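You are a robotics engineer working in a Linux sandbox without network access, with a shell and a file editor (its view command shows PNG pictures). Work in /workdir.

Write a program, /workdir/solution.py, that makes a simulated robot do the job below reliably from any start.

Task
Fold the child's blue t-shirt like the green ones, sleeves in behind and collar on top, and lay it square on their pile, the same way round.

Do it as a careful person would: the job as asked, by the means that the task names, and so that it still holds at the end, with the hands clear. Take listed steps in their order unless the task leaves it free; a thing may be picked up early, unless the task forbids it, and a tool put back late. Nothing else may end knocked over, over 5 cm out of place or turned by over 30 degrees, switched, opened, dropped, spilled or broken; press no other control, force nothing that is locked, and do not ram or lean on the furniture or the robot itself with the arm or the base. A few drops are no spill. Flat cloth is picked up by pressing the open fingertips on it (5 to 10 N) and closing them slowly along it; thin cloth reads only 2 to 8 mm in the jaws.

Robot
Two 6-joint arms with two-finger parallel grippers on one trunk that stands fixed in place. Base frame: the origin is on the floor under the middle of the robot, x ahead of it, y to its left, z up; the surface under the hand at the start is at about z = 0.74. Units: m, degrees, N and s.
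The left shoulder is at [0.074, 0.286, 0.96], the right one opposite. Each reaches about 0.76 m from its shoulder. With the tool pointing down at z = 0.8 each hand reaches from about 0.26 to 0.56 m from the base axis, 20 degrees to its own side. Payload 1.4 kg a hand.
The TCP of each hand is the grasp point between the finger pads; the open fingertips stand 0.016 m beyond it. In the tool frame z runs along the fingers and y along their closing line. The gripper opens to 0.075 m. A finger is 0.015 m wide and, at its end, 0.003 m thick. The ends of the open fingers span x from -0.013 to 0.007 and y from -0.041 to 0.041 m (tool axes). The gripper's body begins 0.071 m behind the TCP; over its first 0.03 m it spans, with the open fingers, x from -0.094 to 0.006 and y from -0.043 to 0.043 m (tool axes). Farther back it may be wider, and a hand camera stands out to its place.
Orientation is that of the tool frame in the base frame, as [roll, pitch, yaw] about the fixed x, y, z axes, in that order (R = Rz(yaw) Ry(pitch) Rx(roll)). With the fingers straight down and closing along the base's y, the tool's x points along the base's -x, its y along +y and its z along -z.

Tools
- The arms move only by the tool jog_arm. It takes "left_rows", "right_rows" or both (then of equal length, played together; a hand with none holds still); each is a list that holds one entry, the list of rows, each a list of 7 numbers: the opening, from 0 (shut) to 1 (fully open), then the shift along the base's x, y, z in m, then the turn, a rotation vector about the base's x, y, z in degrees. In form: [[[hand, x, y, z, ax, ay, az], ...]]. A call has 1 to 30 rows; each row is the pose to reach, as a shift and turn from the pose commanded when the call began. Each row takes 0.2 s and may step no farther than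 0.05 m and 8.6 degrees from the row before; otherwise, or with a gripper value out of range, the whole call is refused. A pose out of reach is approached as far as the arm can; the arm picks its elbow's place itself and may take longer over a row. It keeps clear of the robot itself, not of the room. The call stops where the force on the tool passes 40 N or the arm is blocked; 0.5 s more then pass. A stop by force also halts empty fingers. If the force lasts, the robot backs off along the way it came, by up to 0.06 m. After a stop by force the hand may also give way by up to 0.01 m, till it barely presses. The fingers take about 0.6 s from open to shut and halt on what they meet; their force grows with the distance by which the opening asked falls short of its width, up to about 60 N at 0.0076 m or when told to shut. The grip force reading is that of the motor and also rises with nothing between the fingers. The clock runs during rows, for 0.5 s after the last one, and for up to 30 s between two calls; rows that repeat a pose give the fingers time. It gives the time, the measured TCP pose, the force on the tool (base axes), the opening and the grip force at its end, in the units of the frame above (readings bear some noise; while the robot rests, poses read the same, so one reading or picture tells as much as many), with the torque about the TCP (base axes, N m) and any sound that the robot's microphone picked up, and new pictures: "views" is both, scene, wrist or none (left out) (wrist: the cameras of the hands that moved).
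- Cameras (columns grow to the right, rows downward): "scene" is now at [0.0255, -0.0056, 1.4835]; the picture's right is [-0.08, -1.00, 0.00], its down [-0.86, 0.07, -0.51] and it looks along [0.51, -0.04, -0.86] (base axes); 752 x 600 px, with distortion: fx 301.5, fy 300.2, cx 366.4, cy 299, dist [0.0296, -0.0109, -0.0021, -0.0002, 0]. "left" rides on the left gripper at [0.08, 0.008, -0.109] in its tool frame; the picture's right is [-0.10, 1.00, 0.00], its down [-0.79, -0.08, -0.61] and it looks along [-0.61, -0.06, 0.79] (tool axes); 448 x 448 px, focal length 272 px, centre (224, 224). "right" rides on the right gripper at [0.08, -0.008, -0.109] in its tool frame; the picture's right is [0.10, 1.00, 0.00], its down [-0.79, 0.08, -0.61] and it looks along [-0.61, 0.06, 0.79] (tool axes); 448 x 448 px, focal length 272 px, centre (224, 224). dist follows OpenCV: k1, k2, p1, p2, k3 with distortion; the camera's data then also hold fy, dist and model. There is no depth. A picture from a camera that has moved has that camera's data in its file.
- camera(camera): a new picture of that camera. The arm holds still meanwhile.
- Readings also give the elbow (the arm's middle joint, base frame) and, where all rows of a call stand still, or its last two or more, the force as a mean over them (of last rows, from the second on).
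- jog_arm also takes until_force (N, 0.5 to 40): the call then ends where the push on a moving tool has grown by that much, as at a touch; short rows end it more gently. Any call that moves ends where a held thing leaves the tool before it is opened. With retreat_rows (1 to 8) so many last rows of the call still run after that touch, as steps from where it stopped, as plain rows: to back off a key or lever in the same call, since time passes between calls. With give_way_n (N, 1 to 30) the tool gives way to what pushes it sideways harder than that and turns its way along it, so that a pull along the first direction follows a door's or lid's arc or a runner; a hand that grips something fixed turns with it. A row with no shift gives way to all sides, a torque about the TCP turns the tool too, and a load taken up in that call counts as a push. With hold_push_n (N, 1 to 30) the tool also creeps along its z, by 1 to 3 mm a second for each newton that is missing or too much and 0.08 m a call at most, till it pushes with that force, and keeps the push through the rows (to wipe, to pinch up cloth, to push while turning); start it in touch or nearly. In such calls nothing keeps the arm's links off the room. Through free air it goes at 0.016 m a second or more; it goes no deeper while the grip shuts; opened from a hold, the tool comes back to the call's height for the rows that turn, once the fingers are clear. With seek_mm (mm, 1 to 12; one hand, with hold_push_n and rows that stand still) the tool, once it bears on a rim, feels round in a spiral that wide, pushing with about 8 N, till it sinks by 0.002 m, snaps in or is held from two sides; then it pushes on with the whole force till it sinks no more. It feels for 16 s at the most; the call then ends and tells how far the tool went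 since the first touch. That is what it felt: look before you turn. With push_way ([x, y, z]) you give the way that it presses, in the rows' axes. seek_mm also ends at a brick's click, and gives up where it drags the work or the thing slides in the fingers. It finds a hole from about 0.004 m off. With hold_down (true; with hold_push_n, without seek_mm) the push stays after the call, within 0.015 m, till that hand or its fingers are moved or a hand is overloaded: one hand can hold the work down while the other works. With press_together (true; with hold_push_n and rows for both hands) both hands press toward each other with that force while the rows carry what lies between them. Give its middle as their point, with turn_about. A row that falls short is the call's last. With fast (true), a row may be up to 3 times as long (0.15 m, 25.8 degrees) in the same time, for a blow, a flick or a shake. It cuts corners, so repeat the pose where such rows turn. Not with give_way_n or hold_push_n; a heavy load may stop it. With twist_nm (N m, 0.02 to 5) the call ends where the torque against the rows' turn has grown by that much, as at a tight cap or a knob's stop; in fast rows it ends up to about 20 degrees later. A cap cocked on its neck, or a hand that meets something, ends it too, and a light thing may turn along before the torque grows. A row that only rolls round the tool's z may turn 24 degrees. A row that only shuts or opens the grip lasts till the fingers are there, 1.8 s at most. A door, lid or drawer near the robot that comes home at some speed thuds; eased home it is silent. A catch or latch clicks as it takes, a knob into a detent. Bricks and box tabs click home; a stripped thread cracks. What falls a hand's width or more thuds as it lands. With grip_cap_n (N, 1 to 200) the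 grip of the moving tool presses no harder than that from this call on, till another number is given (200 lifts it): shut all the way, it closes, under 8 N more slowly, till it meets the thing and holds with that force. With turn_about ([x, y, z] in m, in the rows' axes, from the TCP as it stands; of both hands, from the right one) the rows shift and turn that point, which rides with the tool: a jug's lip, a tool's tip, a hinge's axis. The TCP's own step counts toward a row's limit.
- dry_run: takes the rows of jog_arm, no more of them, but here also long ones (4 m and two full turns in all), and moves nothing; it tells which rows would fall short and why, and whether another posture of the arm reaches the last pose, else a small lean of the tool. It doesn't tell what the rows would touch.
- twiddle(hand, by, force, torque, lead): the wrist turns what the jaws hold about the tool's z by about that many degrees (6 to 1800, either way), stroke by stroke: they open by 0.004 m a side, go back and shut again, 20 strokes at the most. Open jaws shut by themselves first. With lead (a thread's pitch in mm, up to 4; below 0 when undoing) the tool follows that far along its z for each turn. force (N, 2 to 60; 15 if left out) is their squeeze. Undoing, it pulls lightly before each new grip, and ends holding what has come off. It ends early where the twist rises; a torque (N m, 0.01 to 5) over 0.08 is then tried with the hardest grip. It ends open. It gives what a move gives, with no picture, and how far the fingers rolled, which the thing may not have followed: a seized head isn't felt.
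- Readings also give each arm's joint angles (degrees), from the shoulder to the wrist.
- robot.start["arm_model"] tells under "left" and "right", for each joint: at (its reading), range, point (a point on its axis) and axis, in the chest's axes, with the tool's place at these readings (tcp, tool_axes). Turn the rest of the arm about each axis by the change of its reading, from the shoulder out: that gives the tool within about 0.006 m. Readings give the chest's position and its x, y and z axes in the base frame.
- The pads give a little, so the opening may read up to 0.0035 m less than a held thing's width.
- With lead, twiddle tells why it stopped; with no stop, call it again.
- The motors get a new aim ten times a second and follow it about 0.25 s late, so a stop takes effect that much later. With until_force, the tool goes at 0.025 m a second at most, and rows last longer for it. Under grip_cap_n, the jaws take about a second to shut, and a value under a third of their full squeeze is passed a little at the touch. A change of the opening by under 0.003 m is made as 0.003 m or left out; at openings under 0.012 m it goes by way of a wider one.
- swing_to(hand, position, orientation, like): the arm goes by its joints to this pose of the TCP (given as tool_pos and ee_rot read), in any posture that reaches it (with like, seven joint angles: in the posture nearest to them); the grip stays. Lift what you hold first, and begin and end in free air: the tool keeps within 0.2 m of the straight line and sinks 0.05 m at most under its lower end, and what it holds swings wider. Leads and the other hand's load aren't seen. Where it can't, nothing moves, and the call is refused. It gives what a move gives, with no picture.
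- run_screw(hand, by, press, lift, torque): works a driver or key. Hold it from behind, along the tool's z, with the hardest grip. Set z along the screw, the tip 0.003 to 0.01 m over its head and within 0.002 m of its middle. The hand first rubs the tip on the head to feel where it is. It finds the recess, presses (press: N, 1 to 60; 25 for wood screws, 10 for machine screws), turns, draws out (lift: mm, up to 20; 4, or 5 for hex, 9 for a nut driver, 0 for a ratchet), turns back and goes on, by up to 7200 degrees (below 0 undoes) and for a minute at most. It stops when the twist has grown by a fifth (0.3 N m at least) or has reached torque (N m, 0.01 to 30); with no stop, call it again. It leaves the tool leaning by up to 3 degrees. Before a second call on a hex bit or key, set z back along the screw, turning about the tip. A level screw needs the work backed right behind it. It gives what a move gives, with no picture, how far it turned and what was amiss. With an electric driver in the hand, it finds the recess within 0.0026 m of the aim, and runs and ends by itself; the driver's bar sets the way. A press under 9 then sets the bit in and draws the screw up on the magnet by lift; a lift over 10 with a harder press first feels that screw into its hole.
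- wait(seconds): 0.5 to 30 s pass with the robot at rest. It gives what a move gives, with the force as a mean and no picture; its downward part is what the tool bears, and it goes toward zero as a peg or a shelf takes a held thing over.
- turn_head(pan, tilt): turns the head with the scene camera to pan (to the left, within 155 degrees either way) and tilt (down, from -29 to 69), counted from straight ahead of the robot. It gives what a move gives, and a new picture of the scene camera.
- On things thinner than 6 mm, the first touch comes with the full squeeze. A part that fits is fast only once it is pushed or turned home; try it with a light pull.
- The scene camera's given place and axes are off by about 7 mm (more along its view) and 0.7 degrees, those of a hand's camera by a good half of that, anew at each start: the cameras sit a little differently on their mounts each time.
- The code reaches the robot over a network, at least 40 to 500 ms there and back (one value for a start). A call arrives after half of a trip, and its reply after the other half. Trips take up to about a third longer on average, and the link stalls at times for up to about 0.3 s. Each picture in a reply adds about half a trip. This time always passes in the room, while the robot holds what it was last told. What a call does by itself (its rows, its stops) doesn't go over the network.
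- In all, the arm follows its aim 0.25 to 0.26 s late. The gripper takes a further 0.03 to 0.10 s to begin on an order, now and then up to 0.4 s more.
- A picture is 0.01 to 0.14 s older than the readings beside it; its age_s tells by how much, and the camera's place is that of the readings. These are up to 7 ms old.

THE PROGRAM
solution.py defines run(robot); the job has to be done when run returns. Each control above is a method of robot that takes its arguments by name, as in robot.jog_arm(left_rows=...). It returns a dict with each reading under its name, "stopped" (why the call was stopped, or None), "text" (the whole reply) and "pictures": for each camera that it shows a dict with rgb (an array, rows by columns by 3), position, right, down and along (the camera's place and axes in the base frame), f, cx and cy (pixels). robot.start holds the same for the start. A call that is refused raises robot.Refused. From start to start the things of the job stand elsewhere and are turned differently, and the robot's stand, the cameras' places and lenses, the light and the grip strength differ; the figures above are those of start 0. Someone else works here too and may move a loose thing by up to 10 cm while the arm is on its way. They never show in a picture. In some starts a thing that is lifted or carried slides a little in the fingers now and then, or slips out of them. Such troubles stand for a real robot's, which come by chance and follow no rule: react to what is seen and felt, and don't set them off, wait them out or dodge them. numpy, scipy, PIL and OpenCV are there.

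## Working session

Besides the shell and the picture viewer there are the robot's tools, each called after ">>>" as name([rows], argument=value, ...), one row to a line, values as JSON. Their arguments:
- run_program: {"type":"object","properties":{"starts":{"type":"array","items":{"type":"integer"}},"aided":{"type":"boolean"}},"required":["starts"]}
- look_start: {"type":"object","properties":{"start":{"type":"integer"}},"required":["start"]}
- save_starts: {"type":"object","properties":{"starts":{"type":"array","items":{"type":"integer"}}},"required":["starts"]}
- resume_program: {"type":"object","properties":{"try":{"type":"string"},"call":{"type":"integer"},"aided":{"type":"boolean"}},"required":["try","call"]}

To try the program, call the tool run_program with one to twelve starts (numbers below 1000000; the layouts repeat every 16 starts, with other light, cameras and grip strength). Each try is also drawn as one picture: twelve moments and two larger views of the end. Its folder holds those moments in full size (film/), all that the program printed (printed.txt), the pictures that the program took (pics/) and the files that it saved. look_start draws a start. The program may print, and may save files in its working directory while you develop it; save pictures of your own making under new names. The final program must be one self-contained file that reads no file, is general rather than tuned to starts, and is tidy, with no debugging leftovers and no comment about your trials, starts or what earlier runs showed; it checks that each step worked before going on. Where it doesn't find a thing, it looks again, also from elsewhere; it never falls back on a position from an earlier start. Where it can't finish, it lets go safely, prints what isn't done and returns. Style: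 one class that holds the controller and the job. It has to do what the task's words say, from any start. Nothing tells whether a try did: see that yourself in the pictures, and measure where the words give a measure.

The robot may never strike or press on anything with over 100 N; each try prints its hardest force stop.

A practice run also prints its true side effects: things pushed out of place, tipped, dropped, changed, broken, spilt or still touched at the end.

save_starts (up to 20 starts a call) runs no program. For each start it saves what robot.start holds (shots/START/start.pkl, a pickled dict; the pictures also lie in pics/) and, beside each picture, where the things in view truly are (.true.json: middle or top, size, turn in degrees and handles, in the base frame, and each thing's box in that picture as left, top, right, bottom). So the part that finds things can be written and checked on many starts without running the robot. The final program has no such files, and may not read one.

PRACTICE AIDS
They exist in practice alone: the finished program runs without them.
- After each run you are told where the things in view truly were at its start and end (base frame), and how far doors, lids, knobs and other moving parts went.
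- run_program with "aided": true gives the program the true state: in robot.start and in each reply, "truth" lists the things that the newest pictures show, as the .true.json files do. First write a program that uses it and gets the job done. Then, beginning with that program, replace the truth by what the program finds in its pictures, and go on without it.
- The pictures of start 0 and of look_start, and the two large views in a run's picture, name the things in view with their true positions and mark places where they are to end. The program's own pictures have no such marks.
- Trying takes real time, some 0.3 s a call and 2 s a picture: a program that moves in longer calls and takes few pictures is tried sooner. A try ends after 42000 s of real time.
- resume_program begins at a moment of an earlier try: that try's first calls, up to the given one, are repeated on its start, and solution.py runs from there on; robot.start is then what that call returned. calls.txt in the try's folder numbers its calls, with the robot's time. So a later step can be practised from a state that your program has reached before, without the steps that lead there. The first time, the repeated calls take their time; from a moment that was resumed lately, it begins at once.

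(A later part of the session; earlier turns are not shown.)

```bash
cd /workdir && for d in runs/033_*; do echo "== $d"; grep -E "plan|ITER|STOP|table" $d/log.txt | cut -c1-170; done
```

```text
== runs/033_start16
table (np.float64(0.0), np.float64(0.18696415908642577)) pile Pile(centre=array([ 0.498, -0.514]), heading=np.float64(14.862331008471017), length=np.float64(0.22040696064
   plan [0.431 0.11 ] [ 0.541 -0.126] True [2, 3] [0.043, 0.032]
ITER 0 None
   plan [0.228 0.061] [ 0.352 -0.176] True [1, 0] [0.003, 0.021]
put_down<lay_turned t=78.7 w=597 STOP=stopped in row 5 (left hand): the arm was blocked (arm near the other arm); the commanded pose is now the measured one |l [0.573 0.1
ITER 1 None
   plan [0.524 0.329] [0.253 0.139] True [2, 3] [0.026, 0.021]
ITER 2 None
   plan [0.424 0.214] [ 0.375 -0.081] True [1, 0] [0.005, 0.009]
ITER 3 None
   plan [ 0.336 -0.044] [ 0.589 -0.108] True [3, 0] [0.007, 0.006]
ITER 4 laid
== runs/033_start18
table (np.float64(0.0), np.float64(0.2837342867575604)) pile Pile(centre=array([ 0.497, -0.485]), heading=np.float64(8.823311621888621), length=np.float64(0.2197530941242
   plan [0.566 0.005] [ 0.596 -0.252] True [2, 3] [0.043, 0.03]
ITER 0 None
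   plan [0.249 0.059] [ 0.373 -0.189] False [1, 0] [0.015, 0.008]
   plan [ 0.373 -0.189] [0.249 0.059] False [0, 1] [0.008, 0.015]
   plan [0.441 0.212] [ 0.617 -0.142] True [2, 3] [0.07, 0.042]
ITER 1 None
   plan [0.411 0.166] [ 0.378 -0.127] True [1, 0] [0.005, 0.004]
ITER 2 turned
   plan [ 0.322 -0.062] [ 0.609 -0.05 ] True [0, 1] [0.005, 0.007]
ITER 3 laid
== runs/033_start19
table (np.float64(0.0), np.float64(0.2819932331415321)) pile Pile(centre=array([ 0.532, -0.315]), heading=np.float64(-7.194155526056647), length=np.float64(0.222456323569
   plan [0.395 0.201] [0.608 0.048] True [4, 3] [0.046, 0.029]
ITER 0 None
   plan [0.238 0.045] [ 0.358 -0.177] False [1, 0] [0.022, 0.007]
   plan [ 0.358 -0.177] [0.238 0.045] False [0, 1] [0.007, 0.022]
   plan [0.43  0.209] [ 0.605 -0.136] True [2, 3] [0.064, 0.028]
ITER 1 None
   plan [0.389 0.168] [ 0.373 -0.127] True [1, 0] [0.002, 0.008]
ITER 2 turned
   plan [ 0.328 -0.057] [ 0.622 -0.04 ] True [0, 1] [0.007, 0.011]
ITER 3 None
   plan [0.264 0.047] [ 0.622 -0.04 ] False [3, 1] [0.017, 0.011]
   plan [ 0.622 -0.04 ] [0.264 0.047] False [1, 3] [0.011, 0.017]
   plan [0.277 0.126] [ 0.622 -0.04 ] False [3, 1] [0.09, 0.011]
   plan [ 0.622 -0.04 ] [0.277 0.126] False [1, 3] [0.011, 0.09]
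   plan [0.564 0.255] [0.277 0.126] False [2, 3] [0.031, 0.09]
   plan [0.277 0.126] [0.564 0.255] False [3, 2] [0.09, 0.031]
   plan [0.472 0.23 ] [ 0.622 -0.04 ] True [2, 1] [0.067, 0.011]
ITER 4 None
== runs/033_start20
table (np.float64(0.0), np.float64(0.2855347360771474)) pile Pile(centre=array([ 0.484, -0.299]), heading=np.float64(-3.7335064748777995), length=np.float64(0.22150131550
   plan [0.406 0.198] [0.615 0.037] True [2, 3] [0.044, 0.032]
ITER 0 None
   plan [0.443 0.202] [ 0.658 -0.127] True [2, 3] [0.092, 0.016]
ITER 1 None
   plan [0.377 0.189] [ 0.367 -0.114] True [1, 0] [0.009, 0.002]
ITER 2 turned
   plan [ 0.34  -0.063] [ 0.625 -0.043] True [0, 1] [0.016, 0.005]
ITER 3 laid
== runs/033_start22
table (np.float64(0.0), np.float64(0.28764204395166604)) pile Pile(centre=array([ 0.497, -0.415]), heading=np.float64(-17.492723094062796), length=np.float64(0.2296562549
   plan [0.405 0.013] [ 0.617 -0.134] True [2, 3] [0.042, 0.03]
ITER 0 None
   plan [0.245 0.041] [ 0.368 -0.196] False [1, 0] [0.022, 0.006]
   plan [ 0.368 -0.196] [0.245 0.041] False [0, 1] [0.006, 0.022]
   plan [ 0.608 -0.122] [ 0.368 -0.196] False [3, 0] [0.036, 0.006]
   plan [ 0.368 -0.196] [ 0.608 -0.122] True [0, 3] [0.006, 0.036]
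ITER 1 None
   plan [0.264 0.059] [ 0.677 -0.114] False [2, 3] [0.007, 0.007]
   plan [ 0.677 -0.114] [0.264 0.059] False [3, 2] [0.007, 0.007]
   plan [0.332 0.118] [ 0.677 -0.114] True [2, 3] [0.086, 0.007]
ITER 2 None
   plan [0.374 0.196] [ 0.319 -0.074] True [1, 0] [0.019, 0.003]
ITER 3 None
   plan [0.549 0.278] [0.257 0.185] False [2, 3] [0.054, 0.061]
   plan [0.257 0.185] [0.549 0.278] False [3, 2] [0.061, 0.054]
   plan [0.257 0.185] [ 0.338 -0.039] False [3, 0] [0.061, 0.015]
   plan [ 0.338 -0.039] [0.257 0.185] False [0, 3] [0.015, 0.061]
   plan [0.262 0.097] [ 0.338 -0.039] False [3, 0] [0.032, 0.015]
   plan [ 0.338 -0.039] [0.262 0.097] False [0, 3] [0.015, 0.032]
   plan [0.257 0.185] [ 0.594 -0.001] False [3, 1] [0.061, 0.02]
   plan [ 0.594 -0.001] [0.257 0.185] False [1, 3] [0.02, 0.061]
   plan [0.262 0.097] [ 0.594 -0.001] False [3, 1] [0.032, 0.02]
   plan [ 0.594 -0.001] [0.262 0.097] False [1, 3] [0.02, 0.032]
   plan [0.44  0.222] [ 0.594 -0.001] True [2, 1] [0.086, 0.02]
ITER 4 None
== runs/033_start23
table (np.float64(0.0), np.float64(0.18568605044788905)) pile Pile(centre=array([ 0.473, -0.353]), heading=np.float64(4.398426895386564), length=np.float64(0.208512078929
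   plan [0.419 0.101] [ 0.519 -0.14 ] True [4, 3] [0.044, 0.029]
ITER 0 None
   plan [0.21  0.059] [ 0.344 -0.201] True [1, 0] [0.006, 0.007]
ITER 1 None
   plan [0.37  0.145] [ 0.469 -0.192] True [2, 0] [0.084, 0.006]
ITER 2 None
   plan [ 0.408 -0.088] [ 0.594 -0.177] True [3, 0] [0.084, 0.028]
ITER 3 None
   plan [0.579 0.198] [ 0.643 -0.102] True [3, 0] [0.01, 0.036]
ITER 4 None
== runs/033_start24
table (np.float64(0.0), np.float64(0.2366394774865187)) pile Pile(centre=array([ 0.504, -0.489]), heading=np.float64(-1.657021919114868), length=np.float64(0.222534761155
   plan [ 0.454 -0.005] [ 0.599 -0.219] True [2, 3] [0.046, 0.025]
ITER 0 None
   plan [0.219 0.048] [ 0.354 -0.218] False [1, 0] [0.003, 0.004]
   plan [ 0.354 -0.218] [0.219 0.048] False [0, 1] [0.004, 0.003]
   plan [0.436 0.202] [ 0.602 -0.151] True [2, 3] [0.09, 0.037]
ITER 1 None
   plan [0.373 0.163] [ 0.362 -0.144] True [1, 0] [0.005, 0.004]
ITER 2 None
   plan [ 0.333 -0.104] [ 0.58  -0.117] True [3, 0] [0.013, 0.006]
ITER 3 None
   plan [0.627 0.092] [0.249 0.009] True [3, 2] [0.071, 0.083]
ITER 4 None
== runs/033_start25
table (np.float64(0.0), np.float64(0.18106485239047765)) pile Pile(centre=array([ 0.456, -0.371]), heading=np.float64(3.512763489793116), length=np.float64(0.220572523799
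   plan [0.399 0.114] [ 0.562 -0.089] True [4, 3] [0.048, 0.035]
ITER 0 None
   plan [0.22  0.058] [ 0.393 -0.173] True [1, 0] [0.011, 0.012]
ITER 1 None
   plan [0.463 0.082] [ 0.413 -0.181] True [4, 0] [0.082, 0.051]
ITER 2 None
   plan [0.369 0.206] [ 0.612 -0.1  ] True [2, 0] [0.089, 0.026]
ITER 3 None
   plan [0.371 0.208] [ 0.612 -0.101] True [2, 0] [0.091, 0.026]
ITER 4 None
== runs/033_start26
table (np.float64(0.0), np.float64(0.18660695240308092)) pile Pile(centre=array([ 0.455, -0.469]), heading=np.float64(6.581009689859343), length=np.float64(0.218738495640
   plan [ 0.366 -0.025] [ 0.512 -0.242] True [2, 3] [0.041, 0.037]
ITER 0 None
   plan [0.216 0.043] [ 0.361 -0.196] True [1, 0] [0.007, 0.002]
ITER 1 None
   plan [0.558 0.286] [ 0.371 -0.045] True [2, 3] [0.019, 0.049]
ITER 2 None
   plan [0.396 0.181] [ 0.401 -0.119] True [1, 0] [0.005, 0.001]
ITER 3 None
   plan [0.467 0.262] [ 0.298 -0.058] True [2, 3] [0.021, 0.014]
ITER 4 None
== runs/033_start27
table (np.float64(-1.0), np.float64(0.2436512527323793)) pile Pile(centre=array([ 0.415, -0.467]), heading=np.float64(2.572683822355117), length=np.float64(0.230432075051
   plan [ 0.469 -0.03 ] [ 0.639 -0.233] True [4, 3] [0.045, 0.037]
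ITER 0 None
   plan [0.22  0.061] [ 0.344 -0.184] False [1, 0] [0.013, 0.004]
   plan [ 0.344 -0.184] [0.22  0.061] False [0, 1] [0.004, 0.013]
   plan [0.42 0.2 ] [ 0.589 -0.127] True [2, 3] [0.079, 0.016]
ITER 1 None
   plan [0.379 0.185] [ 0.356 -0.124] True [1, 0] [0.004, 0.01]
ITER 2 None
   plan [0.564 0.235] [ 0.319 -0.082] True [2, 3] [0.062, 0.013]
ITER 3 None
   plan [ 0.322 -0.083] [ 0.59  -0.114] True [3, 0] [0.01, 0.003]
ITER 4 None
== runs/033_start28
table (np.float64(-1.0), np.float64(0.2318432424045443)) pile Pile(centre=array([ 0.529, -0.443]), heading=np.float64(-27.47442765598194), length=np.float64(0.22706766590
   plan [0.362 0.075] [ 0.537 -0.123] True [2, 3] [0.047, 0.03]
ITER 0 None
   plan [0.2   0.031] [ 0.346 -0.219] False [1, 0] [0.015, 0.009]
   plan [ 0.346 -0.219] [0.2   0.031] False [0, 1] [0.009, 0.015]
   plan [ 0.591 -0.141] [ 0.346 -0.219] False [3, 0] [0.033, 0.009]
   plan [ 0.346 -0.219] [ 0.591 -0.141] True [0, 3] [0.009, 0.033]
ITER 1 None
   plan [0.2   0.032] [ 0.348 -0.22 ] False [1, 0] [0.015, 0.009]
   plan [ 0.348 -0.22 ] [0.2   0.032] False [0, 1] [0.009, 0.015]
   plan [ 0.591 -0.141] [ 0.348 -0.22 ] False [3, 0] [0.033, 0.009]
   plan [ 0.348 -0.22 ] [ 0.591 -0.141] True [0, 3] [0.009, 0.033]
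ITER 2 None
   plan [0.202 0.013] [ 0.344 -0.23 ] False [1, 0] [0.014, 0.005]
   plan [ 0.344 -0.23 ] [0.202 0.013] False [0, 1] [0.005, 0.014]
   plan [0.404 0.192] [ 0.58  -0.149] True [2, 3] [0.105, 0.026]
ITER 3 None
   plan [0.358 0.158] [ 0.372 -0.141] True [1, 0] [0.008, 0.006]
ITER 4 None
== runs/033_start29
table (np.float64(0.0), np.float64(0.23761276997001324)) pile Pile(centre=array([ 0.535, -0.221]), heading=np.float64(22.27902640956968), length=np.float64(0.223353204207
   plan [0.432 0.354] [0.481 0.102] True [2, 3] [0.039, 0.03]
ITER 0 None
   plan [0.22  0.072] [ 0.348 -0.203] False [1, 0] [0.007, 0.01]
   plan [ 0.348 -0.203] [0.22  0.072] False [0, 1] [0.01, 0.007]
   plan [0.409 0.203] [ 0.598 -0.132] True [2, 3] [0.085, 0.033]
ITER 1 None
   plan [0.366 0.168] [ 0.358 -0.139] True [1, 0] [0.004, 0.004]
ITER 2 None
   plan [0.538 0.282] [ 0.353 -0.045] True [2, 3] [0.056, 0.048]
ITER 3 None
   plan [0.61  0.226] [ 0.577 -0.209] True [2, 3] [0.013, 0.012]
ITER 4 None
```

```bash
cd /workdir && ls runs/033_start16 && python dev/viz.py 6 300 'top:runs/033_start16/p*laid*.pkl' 'top:runs/033_start19/p*laid*.pkl' 'top:runs/033_start22/p*laid*.pkl' 'top:runs/033_start23/p*laid*.pkl' 'top:runs/033_start24/p*laid*.pkl'
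```

```text
calls.txt
film
film.png
log.txt
p001_scene_survey.pkl
p008_scene_survey.pkl
p009_scene_laid0.pkl
p010_scene_has_moved.pkl
p011_scene_laid1.pkl
p012_scene_has_moved.pkl
p013_scene_turn_over.pkl
p014_scene_laid2.pkl
p015_scene_has_moved.pkl
p016_scene_laid3.pkl
p017_scene_has_moved.pkl
p018_scene_turn_over.pkl
p019_scene_laid4.pkl
p020_scene_has_moved.pkl
p021_scene_turn_over.pkl
p022_scene_laid5.pkl
pics
printed.txt
solution.py
state.pkl
```

View /workdir/tmp/r.png

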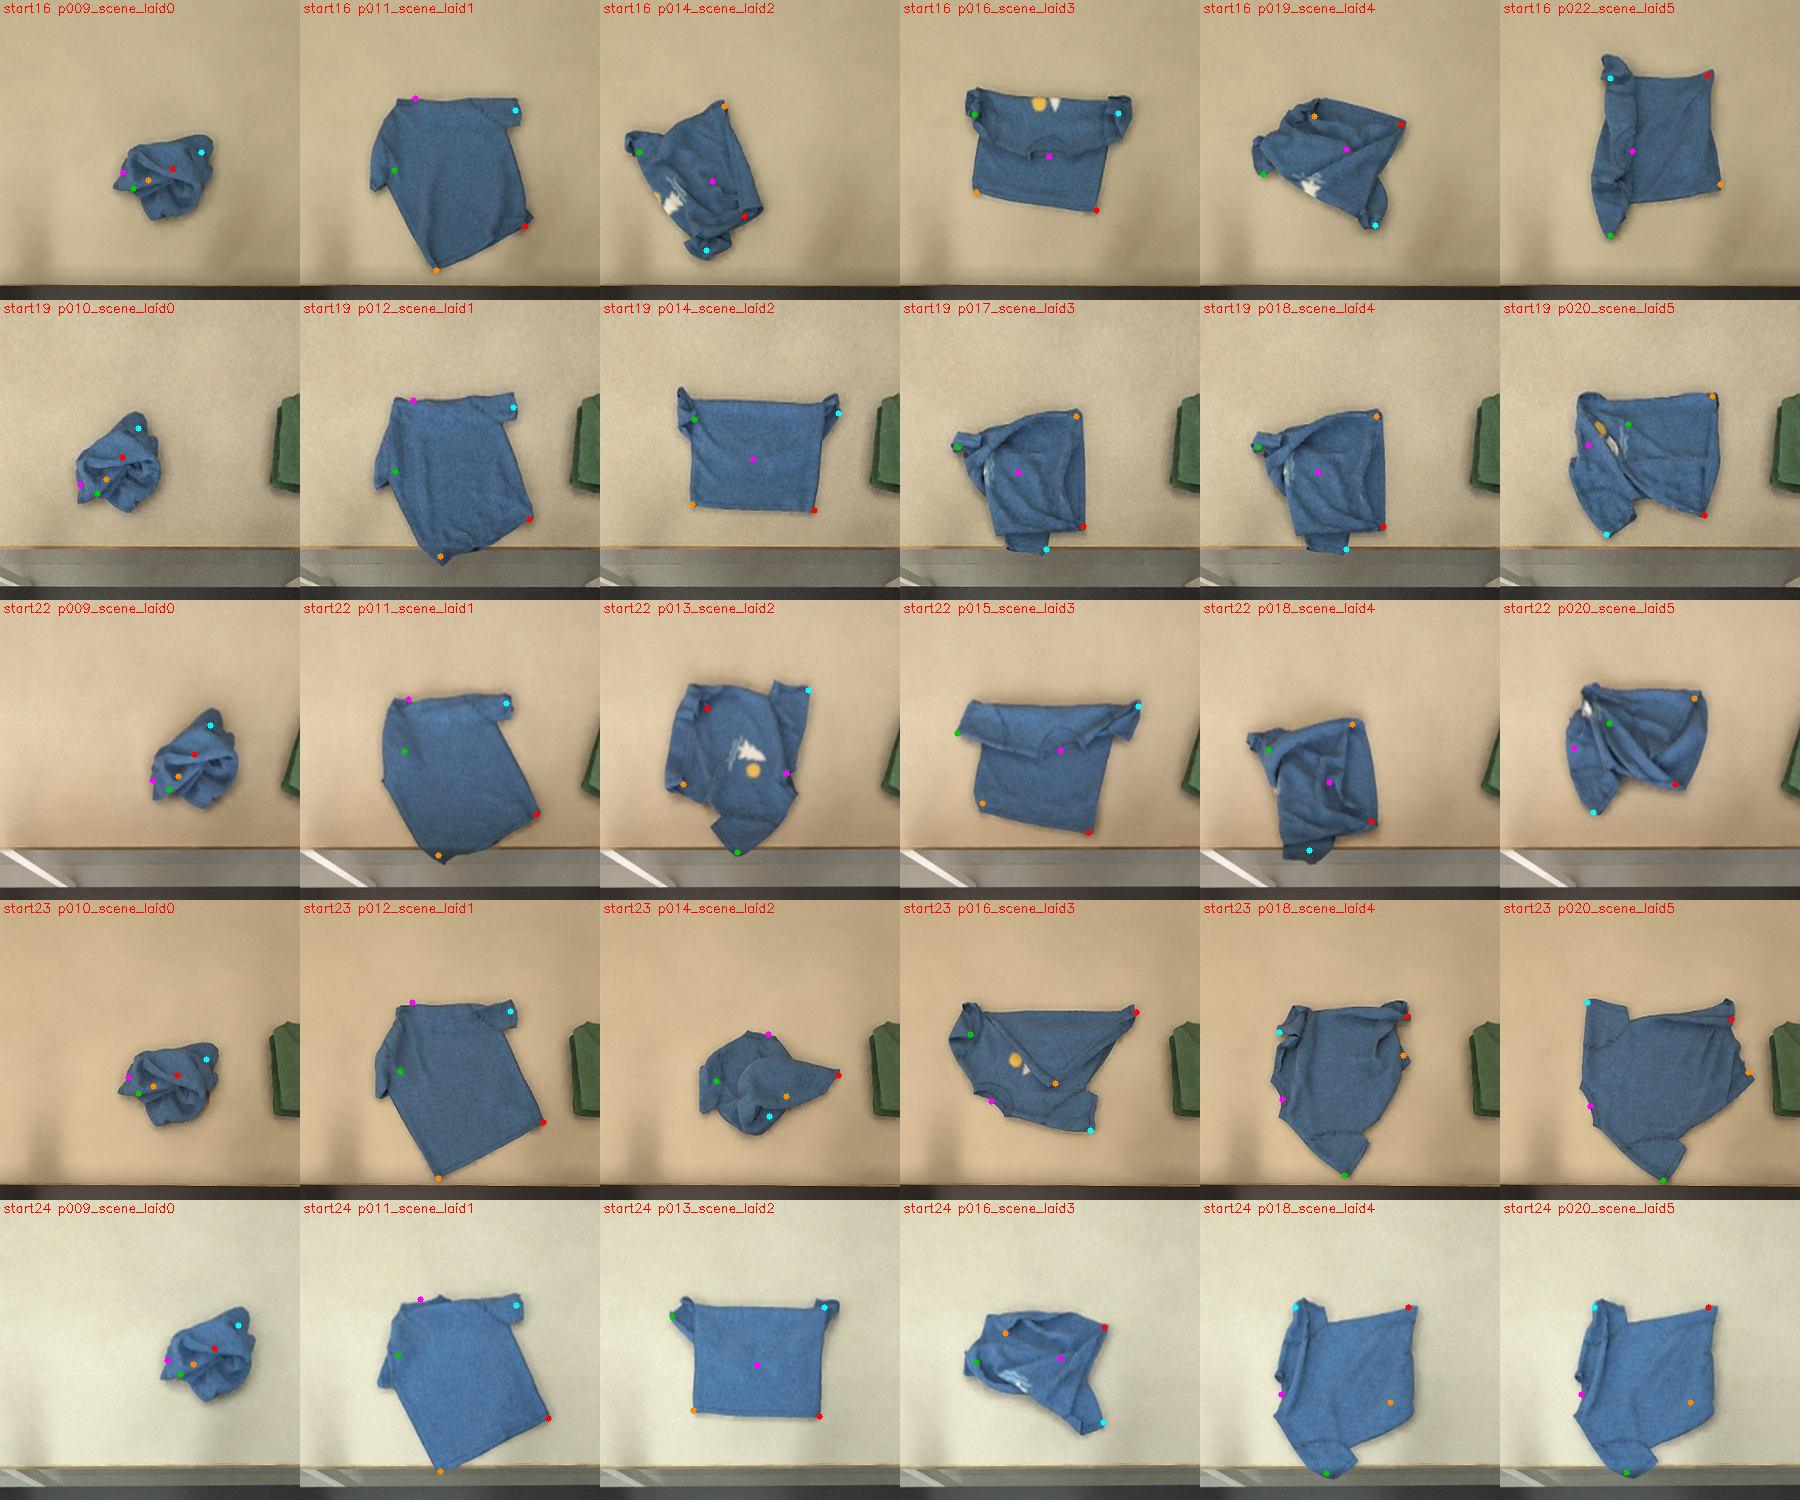

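```bash
cd /workdir && for s in 16 24 29; do echo == $s; grep -vE "truth|calibrate" runs/033_start$s/log.txt | cut -c1-230 | grep -A6 -B8 STOP | head -40; done; grep -c STOP runs/033_*/log.txt
```

```text
== 16
ITER 0 None
   plan [0.228 0.061] [ 0.352 -0.176] True [1, 0] [0.003, 0.021]
pinch<hang t=63.4 w=404 |l [0.239 0.058 0.76 ] e[ 1 -1  0] F[0 0 2] w37.6 |r [ 0.355 -0.166  0.761] e[1 0 1] F[0 1 3] w37.2
pinch<hang t=66.4 w=443 |l [0.244 0.058 0.745] e[11 -8  8] F[ 0 -1  5] w2.7 |r [ 0.349 -0.162  0.742] e[4 7 6] F[3 1 4] w2.7
hang<turn_over t=71.0 w=501 |l [0.368 0.144 1.188] e[-2 -2 -2] F[ 3 -4  5] w2.7 |r [ 0.368 -0.107  1.187] e[-2 -1 -3] F[4 3 5] w2.7
tighten<hang t=71.9 w=513 |l [0.367 0.154 1.188] e[-3 -5 -2] F[ 0 -2  2] w2.7 |r [ 0.367 -0.116  1.189] e[-3  3 -1] F[-4 -2 -8] w2.7
lay_turned<turn_over t=77.2 w=575 |l [0.568 0.137 0.886] e[-12 177 124] F[-13   5  -3] w2.7 |r [0.312 0.112 0.884] e[ -8 152 122] F[-3 -5 -1] w2.7
     > left hand out of reach, approached as far as the arm can: row 21 (row 21: the arm would meet the other arm; short by 0.007 m and 0.0 degrees)
put_down<lay_turned t=78.7 w=597 STOP=stopped in row 5 (left hand): the arm was blocked (arm near the other arm); the commanded pose is now the measured one |l [0.573 0.134 0.855] e[-7  0 85] F[0 0 0] w2.7 |r [0.38  0.056 0.852] e
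     > stops so far: 1
let_go<put_down t=80.7 w=618 |l [0.574 0.133 0.873] e[ 374 -417 -107] F[-2  0  0] w37.6 |r [0.379 0.056 0.859] e[ 179  606 -121] F[-1 -1 -1] w37.6
     > right hand out of reach, approached as far as the arm can: row 5 (row 5: the arm would meet the other arm; short by 0.01 m and 0.0 degrees)
     > stops so far: 1
rest<let_go t=85.1 w=621 |l [0.198 0.553 0.981] e[-2  3  1] F[-1 -2 -2] w37.6 |r [ 0.197 -0.547  0.982] e[-3  3  2] F[-1  3 -2] w37.6
     > stops so far: 1
== 24
== 29
runs/033_start16/log.txt:1
runs/033_start18/log.txt:0
runs/033_start19/log.txt:0
runs/033_start20/log.txt:0
runs/033_start22/log.txt:0
runs/033_start23/log.txt:0
runs/033_start24/log.txt:0
runs/033_start25/log.txt:0
runs/033_start26/log.txt:0
runs/033_start27/log.txt:0
runs/033_start28/log.txt:0
runs/033_start29/log.txt:0
```

```bash
cd /workdir && for s in 19 23 24 25; do echo == $s; grep -vE "truth|calibrate|rest<|stops so" runs/033_start$s/log.txt | cut -c1-190 | sed -n '3,70p' | grep -v "plan.*False"; done | head -150
```

```text
== 19
table (np.float64(0.0), np.float64(0.2819932331415321)) pile Pile(centre=array([ 0.532, -0.315]), heading=np.float64(-7.194155526056647), length=np.float64(0.22245632356902884), width=np.flo
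   plan [0.395 0.201] [0.608 0.048] True [4, 3] [0.046, 0.029]
pinch<hang t=40.8 w=50 |l [0.406 0.194 0.763] e[2 0 3] F[0 0 1] w38.0 |r [0.601 0.055 0.766] e[2 1 6] F[6 4 0] w38.0
pinch<hang t=43.6 w=118 |l [0.405 0.192 0.744] e[11 -5  9] F[-1  0  4] w3.8 |r [0.602 0.061 0.759] e[17 15 33] F[8 5 3] w4.2
hang<turn_over t=47.8 w=193 |l [0.387 0.139 1.188] e[ 0 -1 -2] F[ 3 -3  7] w3.8 |r [ 0.386 -0.099  1.187] e[-1  1 -3] F[-4 -4 -7] w4.0
tighten<hang t=48.6 w=204 |l [0.388 0.15  1.189] e[ 1 -3 -1] F[-2 -2 -3] w3.8 |r [ 0.386 -0.11   1.189] e[-1  3 -1] F[2 2 3] w4.0
tighten<hang t=49.3 w=214 |l [0.387 0.162 1.189] e[ 0 -8 -1] F[ 4 -6  8] w3.8 |r [ 0.386 -0.122  1.189] e[-1  8 -1] F[-1  3  1] w4.0
lay_away<turn_over t=54.7 w=292 |l [0.638 0.152 0.762] e[ 1 -4  4] F[ 2 -1  0] w3.6 |r [ 0.637 -0.112  0.762] e[0 5 4] F[0 0 0] w3.8
let_go<lay_away t=60.3 w=333 |l [0.199 0.55  0.979] e[-1  0 -1] F[-2 -5 -3] w16.6 |r [ 0.2   -0.548  0.98 ] e[0 2 0] F[1 1 0] w16.8
ITER 0 None
   plan [0.43  0.209] [ 0.605 -0.136] True [2, 3] [0.064, 0.028]
pinch<hang t=67.2 w=342 |l [0.442 0.202 0.764] e[ 2 -1  4] F[0 0 2] w37.6 |r [ 0.613 -0.126  0.764] e[1 1 4] F[-4 -3  2] w37.8
pinch<hang t=70.0 w=385 |l [0.443 0.202 0.743] e[14 -4  9] F[1 0 3] w4.2 |r [ 0.62  -0.122  0.754] e[22  9 25] F[10  4  2] w3.6
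hang<turn_over t=75.0 w=463 |l [0.386 0.202 1.187] e[-1 -4 -3] F[-3  2 -8] w4.2 |r [ 0.388 -0.161  1.189] e[ 1  5 -1] F[4 1 6] w3.6
tighten<hang t=76.0 w=476 |l [0.386 0.211 1.188] e[-1 -8 -2] F[ 2 -4  5] w4.2 |r [ 0.387 -0.171  1.189] e[ 0  8 -1] F[2 4 4] w3.6
lay_away<turn_over t=81.6 w=565 |l [0.637 0.202 0.758] e[ 0 -3  0] F[12 -2 -2] w4.2 |r [ 0.638 -0.16   0.761] e[1 5 3] F[-6 -1  1] w3.6
let_go<lay_away t=87.0 w=606 |l [0.2   0.55  0.979] e[ 0  0 -1] F[-2 -6 -3] w16.2 |r [ 0.202 -0.549  0.979] e[ 2  1 -1] F[-2  4 -4] w16.6
ITER 1 None
   plan [0.389 0.168] [ 0.373 -0.127] True [1, 0] [0.002, 0.008]
pinch<hang t=94.5 w=614 |l [0.398 0.161 0.761] e[2 0 1] F[1 0 2] w37.2 |r [ 0.381 -0.119  0.762] e[0 1 2] F[-3 -1  3] w37.6
pinch<hang t=97.3 w=648 |l [0.398 0.158 0.741] e[12 -6  7] F[ 1 -1  3] w3.8 |r [ 0.385 -0.118  0.745] e[13  8 10] F[4 4 2] w2.7
hang<turn_over t=102.0 w=703 |l [0.389 0.157 1.189] e[ 2 -3 -1] F[-3  0 -4] w3.8 |r [ 0.387 -0.12   1.189] e[ 0  0 -1] F[-3 -2 -8] w2.7
tighten<hang t=102.8 w=710 |l [0.388 0.167 1.189] e[ 1 -6 -1] F[ 4 -4  7] w3.8 |r [ 0.387 -0.13   1.189] e[ 0  3 -1] F[2 2 4] w2.7
lay_turned<turn_over t=109.0 w=773 |l [ 0.609 -0.038  0.761] e[-2  2 -1] F[-11   8   2] w3.8 |r [ 0.326 -0.039  0.763] e[3 1 1] F[ 2  2 -1] w2.5
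let_go<lay_turned t=120.2 w=837 |l [0.2   0.551 0.981] e[0 1 1] F[ 0 -3 -3] w16.8 |r [ 0.2  -0.55  0.98] e[0 0 0] F[-2  3 -2] w16.6
ITER 2 turned
   plan [ 0.328 -0.057] [ 0.622 -0.04 ] True [0, 1] [0.007, 0.011]
pinch<hang t=124.5 w=841 |l [ 0.335 -0.041  0.815] e[-1  7 55] F[-3  4 -1] w37.8 |r [ 0.611 -0.037  0.811] e[ 0 -2 51] F[-12  -4  -1] w37.6
     > left hand out of reach, approached as far as the arm can: row 17 (row 17: the arm would meet the other arm; short by 0.006 m and 1.0 degrees)
put_down<hang t=125.6 w=842 |l [ 0.335 -0.042  0.82 ] e[ 0  0 -5] F[-3  3 -1] w37.8 |r [ 0.613 -0.036  0.822] e[2 1 1] F[-5 -2  0] w37.6
     > left hand out of reach, approached as far as the arm can: row 3 (row 3: the arm would meet the other arm; short by 0.005 m and 0.0 degrees)
ITER 3 None
   plan [0.472 0.23 ] [ 0.622 -0.04 ] True [2, 1] [0.067, 0.011]
pinch<hang t=135.5 w=856 |l [0.477 0.22  0.756] e[ 2  0 -4] F[1 1 2] w37.8 |r [ 0.614 -0.034  0.764] e[3 2 4] F[5 1 1] w37.6
pinch<hang t=138.4 w=898 |l [0.475 0.216 0.741] e[11 -6  8] F[2 0 4] w2.9 |r [ 0.612 -0.029  0.754] e[15 13 27] F[8 3 3] w2.5
hang<turn_over t=142.2 w=948 |l [0.386 0.163 1.181] e[-1 -2 -9] F[ 4 -3  6] w2.7 |r [ 0.389 -0.121  1.184] e[ 2  3 -6] F[ 0  0 -2] w2.5
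tighten<hang t=143.0 w=957 |l [0.385 0.173 1.183] e[-2 -4 -7] F[ 2 -1  2] w2.7 |r [ 0.387 -0.132  1.185] e[ 0  5 -5] F[ 0  1 -2] w2.5
lay_away<turn_over t=148.4 w=1021 |l [0.634 0.164 0.754] e[-3 -4 -4] F[-7  3  1] w2.7 |r [ 0.637 -0.124  0.76 ] e[0 4 2] F[0 0 2] w2.5
let_go<lay_away t=153.4 w=1053 |l [0.197 0.548 0.974] e[-3 -2 -6] F[-2 -4 -3] w16.8 |r [ 0.2   -0.547  0.979] e[ 0  3 -1] F[ 0  3 -2] w16.6
ITER 4 None
== 23
table (np.float64(0.0), np.float64(0.18568605044788905)) pile Pile(centre=array([ 0.473, -0.353]), heading=np.float64(4.398426895386564), length=np.float64(0.2085120789295038), width=np.floa
   plan [0.419 0.101] [ 0.519 -0.14 ] True [4, 3] [0.044, 0.029]
pinch<hang t=47.0 w=51 |l [0.424 0.091 0.763] e[0 0 3] F[-1  1  2] w38.1 |r [ 0.517 -0.126  0.764] e[2 4 4] F[5 2 0] w38.1
pinch<hang t=50.5 w=130 |l [0.421 0.09  0.744] e[ 7 -7 10] F[-4  2  5] w2.4 |r [ 0.51  -0.127  0.744] e[ 7  7 12] F[-2 -1  3] w4.8
hang<turn_over t=54.9 w=216 |l [0.369 0.139 1.186] e[-1  0 -4] F[ 3 -1  5] w2.4 |r [ 0.371 -0.097  1.188] e[ 1  2 -2] F[1 1 0] w3.1
tighten<hang t=55.9 w=231 |l [0.369 0.15  1.187] e[-1 -1 -3] F[-1 -1 -3] w2.4 |r [ 0.369 -0.107  1.19 ] e[-1  5  0] F[0 2 3] w3.1
lay_away<turn_over t=61.3 w=318 |l [0.618 0.142 0.758] e[-2 -2  0] F[-12   4   2] w2.4 |r [ 0.62  -0.102  0.758] e[0 2 0] F[-10  -4   1] w3.1
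let_go<lay_away t=66.6 w=350 |l [0.198 0.551 0.983] e[-2  1  3] F[ 1 -2 -2] w16.3 |r [ 0.199 -0.549  0.98 ] e[-1  1  0] F[-3  5 -4] w16.0
ITER 0 None
   plan [0.21  0.059] [ 0.344 -0.201] True [1, 0] [0.006, 0.007]
pinch<hang t=74.5 w=358 |l [0.219 0.055 0.762] e[-1 -1  2] F[0 3 3] w37.4 |r [ 0.35  -0.191  0.762] e[2 0 2] F[0 0 3] w37.1
pinch<hang t=76.1 w=367 |l [0.219 0.056 0.76 ] e[ 4 -8 23] F[0 2 0] w37.4 |r [ 0.347 -0.193  0.746] e[8 2 9] F[1 2 2] w37.1
     > left hand out of reach, approached as far as the arm can: row 1 (row 1: the arm would meet the robot's body; short by 0.015 m and 0.0 degrees)
hang<turn_over t=80.3 w=406 |l [0.341 0.132 1.067] e[ -29  -27 -123] F[-2  2 -4] w0.0 |r [ 0.372 -0.134  1.057] e[   2  -15 -133] F[7 2 5] w1.4
     > left hand out of reach, approached as far as the arm can: row 16 (row 16: joint 4 at its end (1 is at the shoulder); short by 0.006 m and 0.0 degrees)
put_down<hang t=81.8 w=419 |l [0.342 0.132 1.077] e[1 0 0] F[ 4 -2  5] w38.1
put_down<hang t=89.0 w=486 |r [ 0.471 -0.197  0.77 ] e[1 3 0] F[-10  -2   1] w1.4
let_go<put_down t=93.6 w=508 |r [ 0.202 -0.55   0.979] e[ 2  0 -1] F[-2  5 -4] w37.4
ITER 1 None
   plan [0.37  0.145] [ 0.469 -0.192] True [2, 0] [0.084, 0.006]
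pinch<hang t=101.4 w=518 |l [0.381 0.139 0.762] e[1 0 2] F[-3  2  1] w38.1 |r [ 0.467 -0.181  0.761] e[3 0 1] F[0 0 1] w37.4
pinch<hang t=105.0 w=561 |l [0.382 0.139 0.742] e[12 -5  7] F[ 3 -1  2] w2.4 |r [ 0.459 -0.182  0.742] e[6 3 9] F[4 2 1] w2.4
hang<turn_over t=109.8 w=639 |l [0.368 0.187 1.191] e[-2  1  1] F[-4  2 -8] w2.4 |r [ 0.368 -0.147  1.187] e[-2 -1 -3] F[-1 -1 -5] w2.0
tighten<hang t=110.8 w=654 |l [0.367 0.199 1.19 ] e[-3  0  0] F[ 2 -2  4] w2.4 |r [ 0.368 -0.156  1.188] e[-2  2 -2] F[0 1 1] w2.0
tighten<hang t=111.9 w=668 |l [0.368 0.215 1.19 ] e[-2 -1  0] F[-4  0 -7] w2.4 |r [ 0.37  -0.174  1.189] e[ 0  2 -1] F[2 2 3] w2.0
tighten<hang t=112.9 w=681 |l [0.369 0.229 1.19 ] e[-1 -5  0] F[ 1 -2  1] w2.4 |r [ 0.37 -0.19  1.19] e[0 4 0] F[-2  1  0] w2.0
lay_away<turn_over t=118.5 w=763 |l [0.617 0.222 0.758] e[-3 -3  0] F[ 9 -2 -1] w2.4 |r [ 0.617 -0.18   0.758] e[-3  4  0] F[-14  -2   2] w2.0
let_go<lay_away t=123.9 w=791 |l [0.2   0.552 0.981] e[0 2 1] F[-1 -1 -1] w16.3 |r [ 0.199 -0.551  0.981] e[-1 -1  1] F[-2  6 -4] w16.0
ITER 2 None
   plan [ 0.408 -0.088] [ 0.594 -0.177] True [3, 0] [0.084, 0.028]
pinch<hang t=130.1 w=799 |l [ 0.404 -0.079  0.761] e[ 1 -1  1] F[-1  2  2] w37.4 |r [ 0.6   -0.17   0.765] e[ 1 -3  5] F[6 1 2] w37.1
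pinch<hang t=133.7 w=838 |l [ 0.4   -0.074  0.743] e[ 6 -5 13] F[0 0 4] w3.1 |r [ 0.597 -0.165  0.745] e[12  6 16] F[ 0 -1  3] w2.0
hang<turn_over t=138.6 w=919 |l [0.371 0.128 1.185] e[ 1  0 -5] F[-4  0 -8] w3.1 |r [ 0.369 -0.086  1.186] e[-1  2 -4] F[ 0 -2  0] w2.0
tighten<hang t=139.6 w=938 |l [0.37  0.139 1.186] e[ 0 -1 -4] F[ 0 -1 -2] w3.1 |r [ 0.369 -0.096  1.187] e[-1  4 -3] F[-3 -1 -4] w2.0
tighten<hang t=140.7 w=955 |l [0.37  0.157 1.186] e[ 0 -1 -4] F[ 1 -2  3] w3.1 |r [ 0.37  -0.11   1.191] e[0 8 1] F[3 2 3] w2.0
lay_away<turn_over t=146.2 w=1052 |l [0.618 0.147 0.759] e[-2 -2  1] F[-14   4   1] w3.1 |r [ 0.62  -0.105  0.763] e[0 3 5] F[-9 -3  0] w2.0
let_go<lay_away t=151.3 w=1086 |l [0.203 0.551 0.984] e[3 1 4] F[-3 -6 -4] w16.0 |r [ 0.201 -0.552  0.982] e[ 1 -2  2] F[-2  2 -1] w17.0
ITER 3 None
   plan [0.579 0.198] [ 0.643 -0.102] True [3, 0] [0.01, 0.036]
pinch<hang t=157.8 w=1097 |l [0.574 0.188 0.763] e[-1  1  3] F[-11   3   2] w37.1 |r [ 0.635 -0.096  0.766] e[2 1 6] F[-11  -2   2] w38.1
pinch<hang t=161.3 w=1141 |l [0.573 0.186 0.745] e[12 -5 15] F[ 1 -1  3] w2.0 |r [ 0.631 -0.094  0.747] e[13  8 19] F[-1 -1  3] w3.1
hang<turn_over t=164.9 w=1181 |l [0.372 0.166 1.189] e[ 2  1 -1] F[ 4 -1  6] w2.0 |r [ 0.372 -0.121  1.189] e[ 2  4 -1] F[-1 -1 -6] w3.1
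tighten<hang t=166.0 w=1191 |l [0.371 0.177 1.189] e[ 1 -1 -1] F[-2  1 -6] w2.0 |r [ 0.372 -0.134  1.189] e[ 2  4 -1] F[3 2 5] w3.1
tighten<hang t=167.0 w=1201 |l [0.37  0.194 1.188] e[ 0 -1 -2] F[ 1 -2  0] w2.0 |r [ 0.371 -0.152  1.189] e[ 1  3 -1] F[1 1 4] w3.1
tighten<hang t=168.1 w=1211 |l [0.371 0.207 1.188] e[ 1 -6 -2] F[ 0  0 -2] w2.0 |r [ 0.37  -0.165  1.19 ] e[0 8 0] F[1 3 0] w3.1
lay_away<turn_over t=173.7 w=1270 |l [0.62  0.196 0.759] e[ 0 -5  1] F[-13   1   1] w2.0 |r [ 0.619 -0.155  0.761] e[-1  5  3] F[-15  -4   2] w3.1
let_go<lay_away t=179.0 w=1295 |l [0.2   0.552 0.978] e[ 0  2 -2] F[-1 -2 -1] w17.0 |r [ 0.2   -0.549  0.979] e[ 0  1 -1] F[ 2 -4  3] w17.0
ITER 4 None
== 24
pinch<hang t=41.3 w=44 |l [ 0.462 -0.013  0.762] e[2 0 2] F[ 6 -4 -1] w37.9 |r [ 0.598 -0.209  0.764] e[ 1 -1  4] F[-12  -2   1] w37.9
pinch<hang t=45.1 w=123 |l [ 0.46  -0.015  0.745] e[ 11 -10  15] F[ 2 -1  3] w2.5 |r [ 0.598 -0.205  0.747] e[14  5 17] F[2 1 3] w4.0
hang<turn_over t=49.5 w=206 |l [0.37  0.137 1.187] e[ 0 -2 -3] F[-4  1 -6] w2.5 |r [ 0.372 -0.098  1.188] e[ 2  1 -2] F[2 4 6] w3.9
tighten<hang t=50.6 w=220 |l [0.369 0.149 1.187] e[-1 -3 -3] F[ 2 -1  4] w2.5 |r [ 0.37  -0.109  1.188] e[ 0  3 -2] F[2 2 6] w3.9
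tighten<hang t=52.0 w=239 |l [0.37  0.159 1.188] e[  0 -10  -2] F[ 2 -3  2] w2.5 |r [ 0.369 -0.119  1.19 ] e[-1 10  0] F[-1  0 -4] w3.9
lay_away<turn_over t=57.6 w=326 |l [0.617 0.148 0.759] e[-3 -5  1] F[-8  1  1] w2.5 |r [ 0.618 -0.108  0.761] e[-2  5  3] F[12  5 -1] w3.9
let_go<lay_away t=67.8 w=425 |l [0.2   0.551 0.98 ] e[0 1 0] F[-3 -5 -3] w16.5 |r [ 0.199 -0.551  0.979] e[-1 -1 -1] F[-3  5 -3] w16.9
ITER 0 None
   plan [0.436 0.202] [ 0.602 -0.151] True [2, 3] [0.09, 0.037]
pinch<hang t=73.8 w=433 |l [0.443 0.195 0.763] e[1 1 3] F[-2  0  1] w37.5 |r [ 0.607 -0.143  0.762] e[-1  0  2] F[-9 -3  0] w37.9
pinch<hang t=77.5 w=477 |l [0.44  0.192 0.741] e[ 9 -5  7] F[2 0 2] w2.9 |r [ 0.611 -0.14   0.748] e[17  6 19] F[3 1 5] w3.0
hang<turn_over t=83.1 w=569 |l [0.371 0.205 1.188] e[ 1 -2 -2] F[ 5 -1  6] w2.7 |r [ 0.371 -0.16   1.185] e[ 1  8 -5] F[2 2 1] w2.9
tighten<hang t=84.3 w=588 |l [0.37  0.212 1.188] e[ 0 -8 -2] F[-1 -1 -4] w2.7 |r [ 0.371 -0.167  1.187] e[ 1 13 -3] F[4 4 5] w2.9
lay_away<turn_over t=90.0 w=677 |l [0.619 0.198 0.759] e[-1 -5  1] F[-12   2   0] w2.7 |r [ 0.619 -0.158  0.761] e[-1  5  3] F[-11  -3   1] w2.9
let_go<lay_away t=99.9 w=785 |l [0.198 0.551 0.981] e[-2  1  1] F[3 2 1] w16.6 |r [ 0.2   -0.549  0.978] e[ 0  1 -2] F[-2  5 -4] w16.9
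ITER 1 None
   plan [0.373 0.163] [ 0.362 -0.144] True [1, 0] [0.005, 0.004]
pinch<hang t=108.1 w=794 |l [0.381 0.155 0.761] e[1 0 1] F[-1 -1  2] w37.6 |r [ 0.372 -0.135  0.762] e[2 1 2] F[0 0 1] w37.9
pinch<hang t=111.9 w=831 |l [0.383 0.154 0.742] e[12 -6  6] F[0 0 2] w2.4 |r [ 0.372 -0.135  0.742] e[12  6  7] F[0 0 3] w1.9
hang<turn_over t=117.0 w=895 |l [0.369 0.165 1.188] e[-1  0 -2] F[ 3 -3  4] w2.4 |r [ 0.37  -0.124  1.187] e[ 0  1 -3] F[-3 -2 -7] w1.9
tighten<hang t=118.1 w=905 |l [0.368 0.172 1.189] e[-2 -6 -1] F[ 2 -5  6] w2.4 |r [ 0.369 -0.133  1.189] e[-1  5 -1] F[1 2 2] w1.9
lay_turned<turn_over t=124.1 w=964 |l [0.579 0.149 0.899] e[-19 189 137] F[-10   4  -2] w2.2 |r [0.298 0.111 0.882] e[ -4 151 120] F[-2 -4  1] w1.8
     > left hand out of reach, approached as far as the arm can: row 22 (row 22: the arm would meet the other arm; short by 0.025 m and 2.0 degrees)
put_down<lay_turned t=127.2 w=1005 |l [0.586 0.144 0.772] e[ 6 -3  2] F[11 -4 -1] w2.2 |r [ 0.575 -0.109  0.77 ] e[-5 -2  0] F[-12  -4   1] w1.8
let_go<put_down t=133.1 w=1046 |l [0.205 0.548 0.98 ] e[ 5 -2  0] F[-1 -3 -1] w37.4 |r [ 0.195 -0.553  0.979] e[-5 -3 -1] F[ 1 -3  1] w37.8
ITER 2 None
   plan [ 0.333 -0.104] [ 0.58  -0.117] True [3, 0] [0.013, 0.006]
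pinch<hang t=140.0 w=1056 |l [ 0.347 -0.094  0.763] e[8 0 3] F[-4  6  2] w37.4 |r [ 0.573 -0.112  0.761] e[-3 -5  1] F[5 1 2] w37.8
pinch<hang t=143.8 w=1105 |l [ 0.349 -0.096  0.749] e[ 18 -13  18] F[0 1 5] w2.9 |r [ 0.572 -0.109  0.746] e[10  3 17] F[-5 -1  4] w1.9
hang<turn_over t=148.9 w=1171 |l [0.376 0.137 1.185] e[ 6 -2 -5] F[-2 -1 -5] w2.5 |r [ 0.365 -0.101  1.187] e[-5 -2 -3] F[5 2 6] w1.9
tighten<hang t=150.2 w=1188 |l [0.375 0.148 1.186] e[ 5 -4 -4] F[-4 -1 -5] w2.5 |r [ 0.364 -0.112  1.188] e[-6  0 -2] F[2 3 5] w1.9
tighten<hang t=151.3 w=1202 |l [0.374 0.161 1.187] e[ 4 -8 -3] F[-3  0 -5] w2.5 |r [ 0.365 -0.125  1.188] e[-5  4 -2] F[2 4 4] w1.9
lay_away<turn_over t=156.8 w=1268 |l [0.624 0.15  0.76 ] e[ 4 -7  2] F[-15   3   1] w2.4 |r [ 0.615 -0.115  0.76 ] e[-5  2  2] F[-3  0  2] w1.9
let_go<lay_away t=162.9 w=1304 |l [0.204 0.547 0.979] e[ 4 -3 -1] F[-1 -4 -3] w16.3 |r [ 0.193 -0.554  0.977] e[-7 -4 -3] F[-1  3 -4] w16.9
ITER 3 None
   plan [0.627 0.092] [0.249 0.009] True [3, 2] [0.071, 0.083]
pinch<hang t=169.4 w=1311 |l [0.626 0.099 0.761] e[ 7 -1  1] F[ 6 -3  0] w37.4 |r [0.246 0.018 0.758] e[-3 -2 -2] F[1 0 3] w37.9
pinch<hang t=171.3 w=1318 |l [0.628 0.099 0.751] e[23 -6 23] F[ 6 -4  4] w37.4 |r [0.245 0.017 0.744] e[2 7 9] F[1 2 5] w37.8
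     > right hand out of reach, approached as far as the arm can: row 2 (row 2: the arm would meet the robot's body; short by 0.009 m and 0.0 degrees)
let_go<put_down t=176.4 w=1340 |l [0.183 0.556 0.957] e[-17   6 -23] F[-2 -5 -4] w37.4 |r [ 0.195 -0.556  0.97 ] e[ -5  -6 -10] F[-2  3 -2] w37.9
ITER 4 None
== 25
pinch<hang t=34.9 w=42 |l [0.406 0.105 0.762] e[1 0 2] F[1 0 1] w38.0 |r [ 0.552 -0.086  0.76 ] e[0 0 0] F[-11  -4   1] w38.0
pinch<hang t=38.5 w=127 |l [0.404 0.102 0.743] e[10 -8  9] F[1 0 4] w2.6 |r [ 0.552 -0.085  0.753] e[14  7 23] F[-1 -1  4] w5.2
hang<turn_over t=42.5 w=212 |l [0.371 0.142 1.187] e[ 1  1 -3] F[ 2 -2  4] w2.6 |r [ 0.372 -0.102  1.187] e[ 2 -1 -3] F[-2 -1 -6] w4.9
tighten<hang t=43.4 w=225 |l [0.37  0.151 1.188] e[ 0 -2 -2] F[ 3 -2  4] w2.6 |r [ 0.369 -0.109  1.188] e[-1  4 -2] F[4 4 8] w4.9
lay_away<turn_over t=48.7 w=324 |l [0.618 0.145 0.76 ] e[-2 -1  2] F[-11   3   0] w2.6 |r [ 0.618 -0.103  0.763] e[-2  3  5] F[-12  -4   2] w4.9
let_go<lay_away t=58.6 w=426 |l [0.2   0.549 0.979] e[ 0 -1 -1] F[ 0 -1  0] w16.5 |r [ 0.202 -0.551  0.978] e[ 2 -1 -2] F[ 2 -2  3] w15.9
ITER 0 None
   plan [0.22  0.058] [ 0.393 -0.173] True [1, 0] [0.011, 0.012]
pinch<hang t=65.0 w=436 |l [0.231 0.053 0.761] e[ 1 -2  1] F[0 0 2] w37.4 |r [ 0.395 -0.162  0.761] e[ 1 -1  1] F[ 1 -1  2] w37.1
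pinch<hang t=66.2 w=450 |l [0.232 0.054 0.755] e[ 7 -8 18] F[-2  4  1] w37.4 |r [ 0.392 -0.163  0.746] e[ 8  3 11] F[ 0 -1  1] w37.1
     > left hand out of reach, approached as far as the arm can: row 1 (row 1: the arm would meet the robot's body; short by 0.011 m and 0.0 degrees)
hang<turn_over t=70.9 w=504 |l [0.374 0.147 1.207] e[ 4 -9 17] F[-4  0 -7] w0.0 |r [ 0.391 -0.105  1.206] e[21 11 16] F[-3 -2 -9] w2.6
tighten<hang t=71.7 w=513 |l [0.375 0.159 1.207] e[ 5 -9 17] F[-4  3 -9] w0.0 |r [ 0.383 -0.119  1.202] e[13  9 12] F[2 3 3] w2.6
put_down<hang t=72.7 w=522 |l [0.375 0.16  1.209] e[ 5 -8  9] F[ 0  1 -2] w38.0
     > left hand out of reach, approached as far as the arm can: row 2 (row 2: joint 4 at its end (1 is at the shoulder); short by 0.005 m and 0.0 degrees)
put_down<hang t=80.1 w=597 |r [ 0.477 -0.194  0.78 ] e[ 7  6 10] F[7 0 0] w2.6
let_go<put_down t=84.4 w=619 |r [ 0.205 -0.546  0.989] e[5 4 9] F[-3  6 -4] w37.4
```

```bash
cd /workdir && python dev/viz.py 6 300 'top:runs/033_start18/p*laid*.pkl' 'top:runs/033_start18/p*laid0.pkl' 'top:runs/033_start20/p*laid*.pkl' 'top:runs/033_start20/p*laid0.pkl' 'top:runs/033_start25/p*laid*.pkl' 'top:runs/033_start26/p*laid*.pkl' 'top:runs/033_start27/p*laid*.pkl' 'top:runs/033_start29/p*laid*.pkl'
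```

```text
(no output)
```

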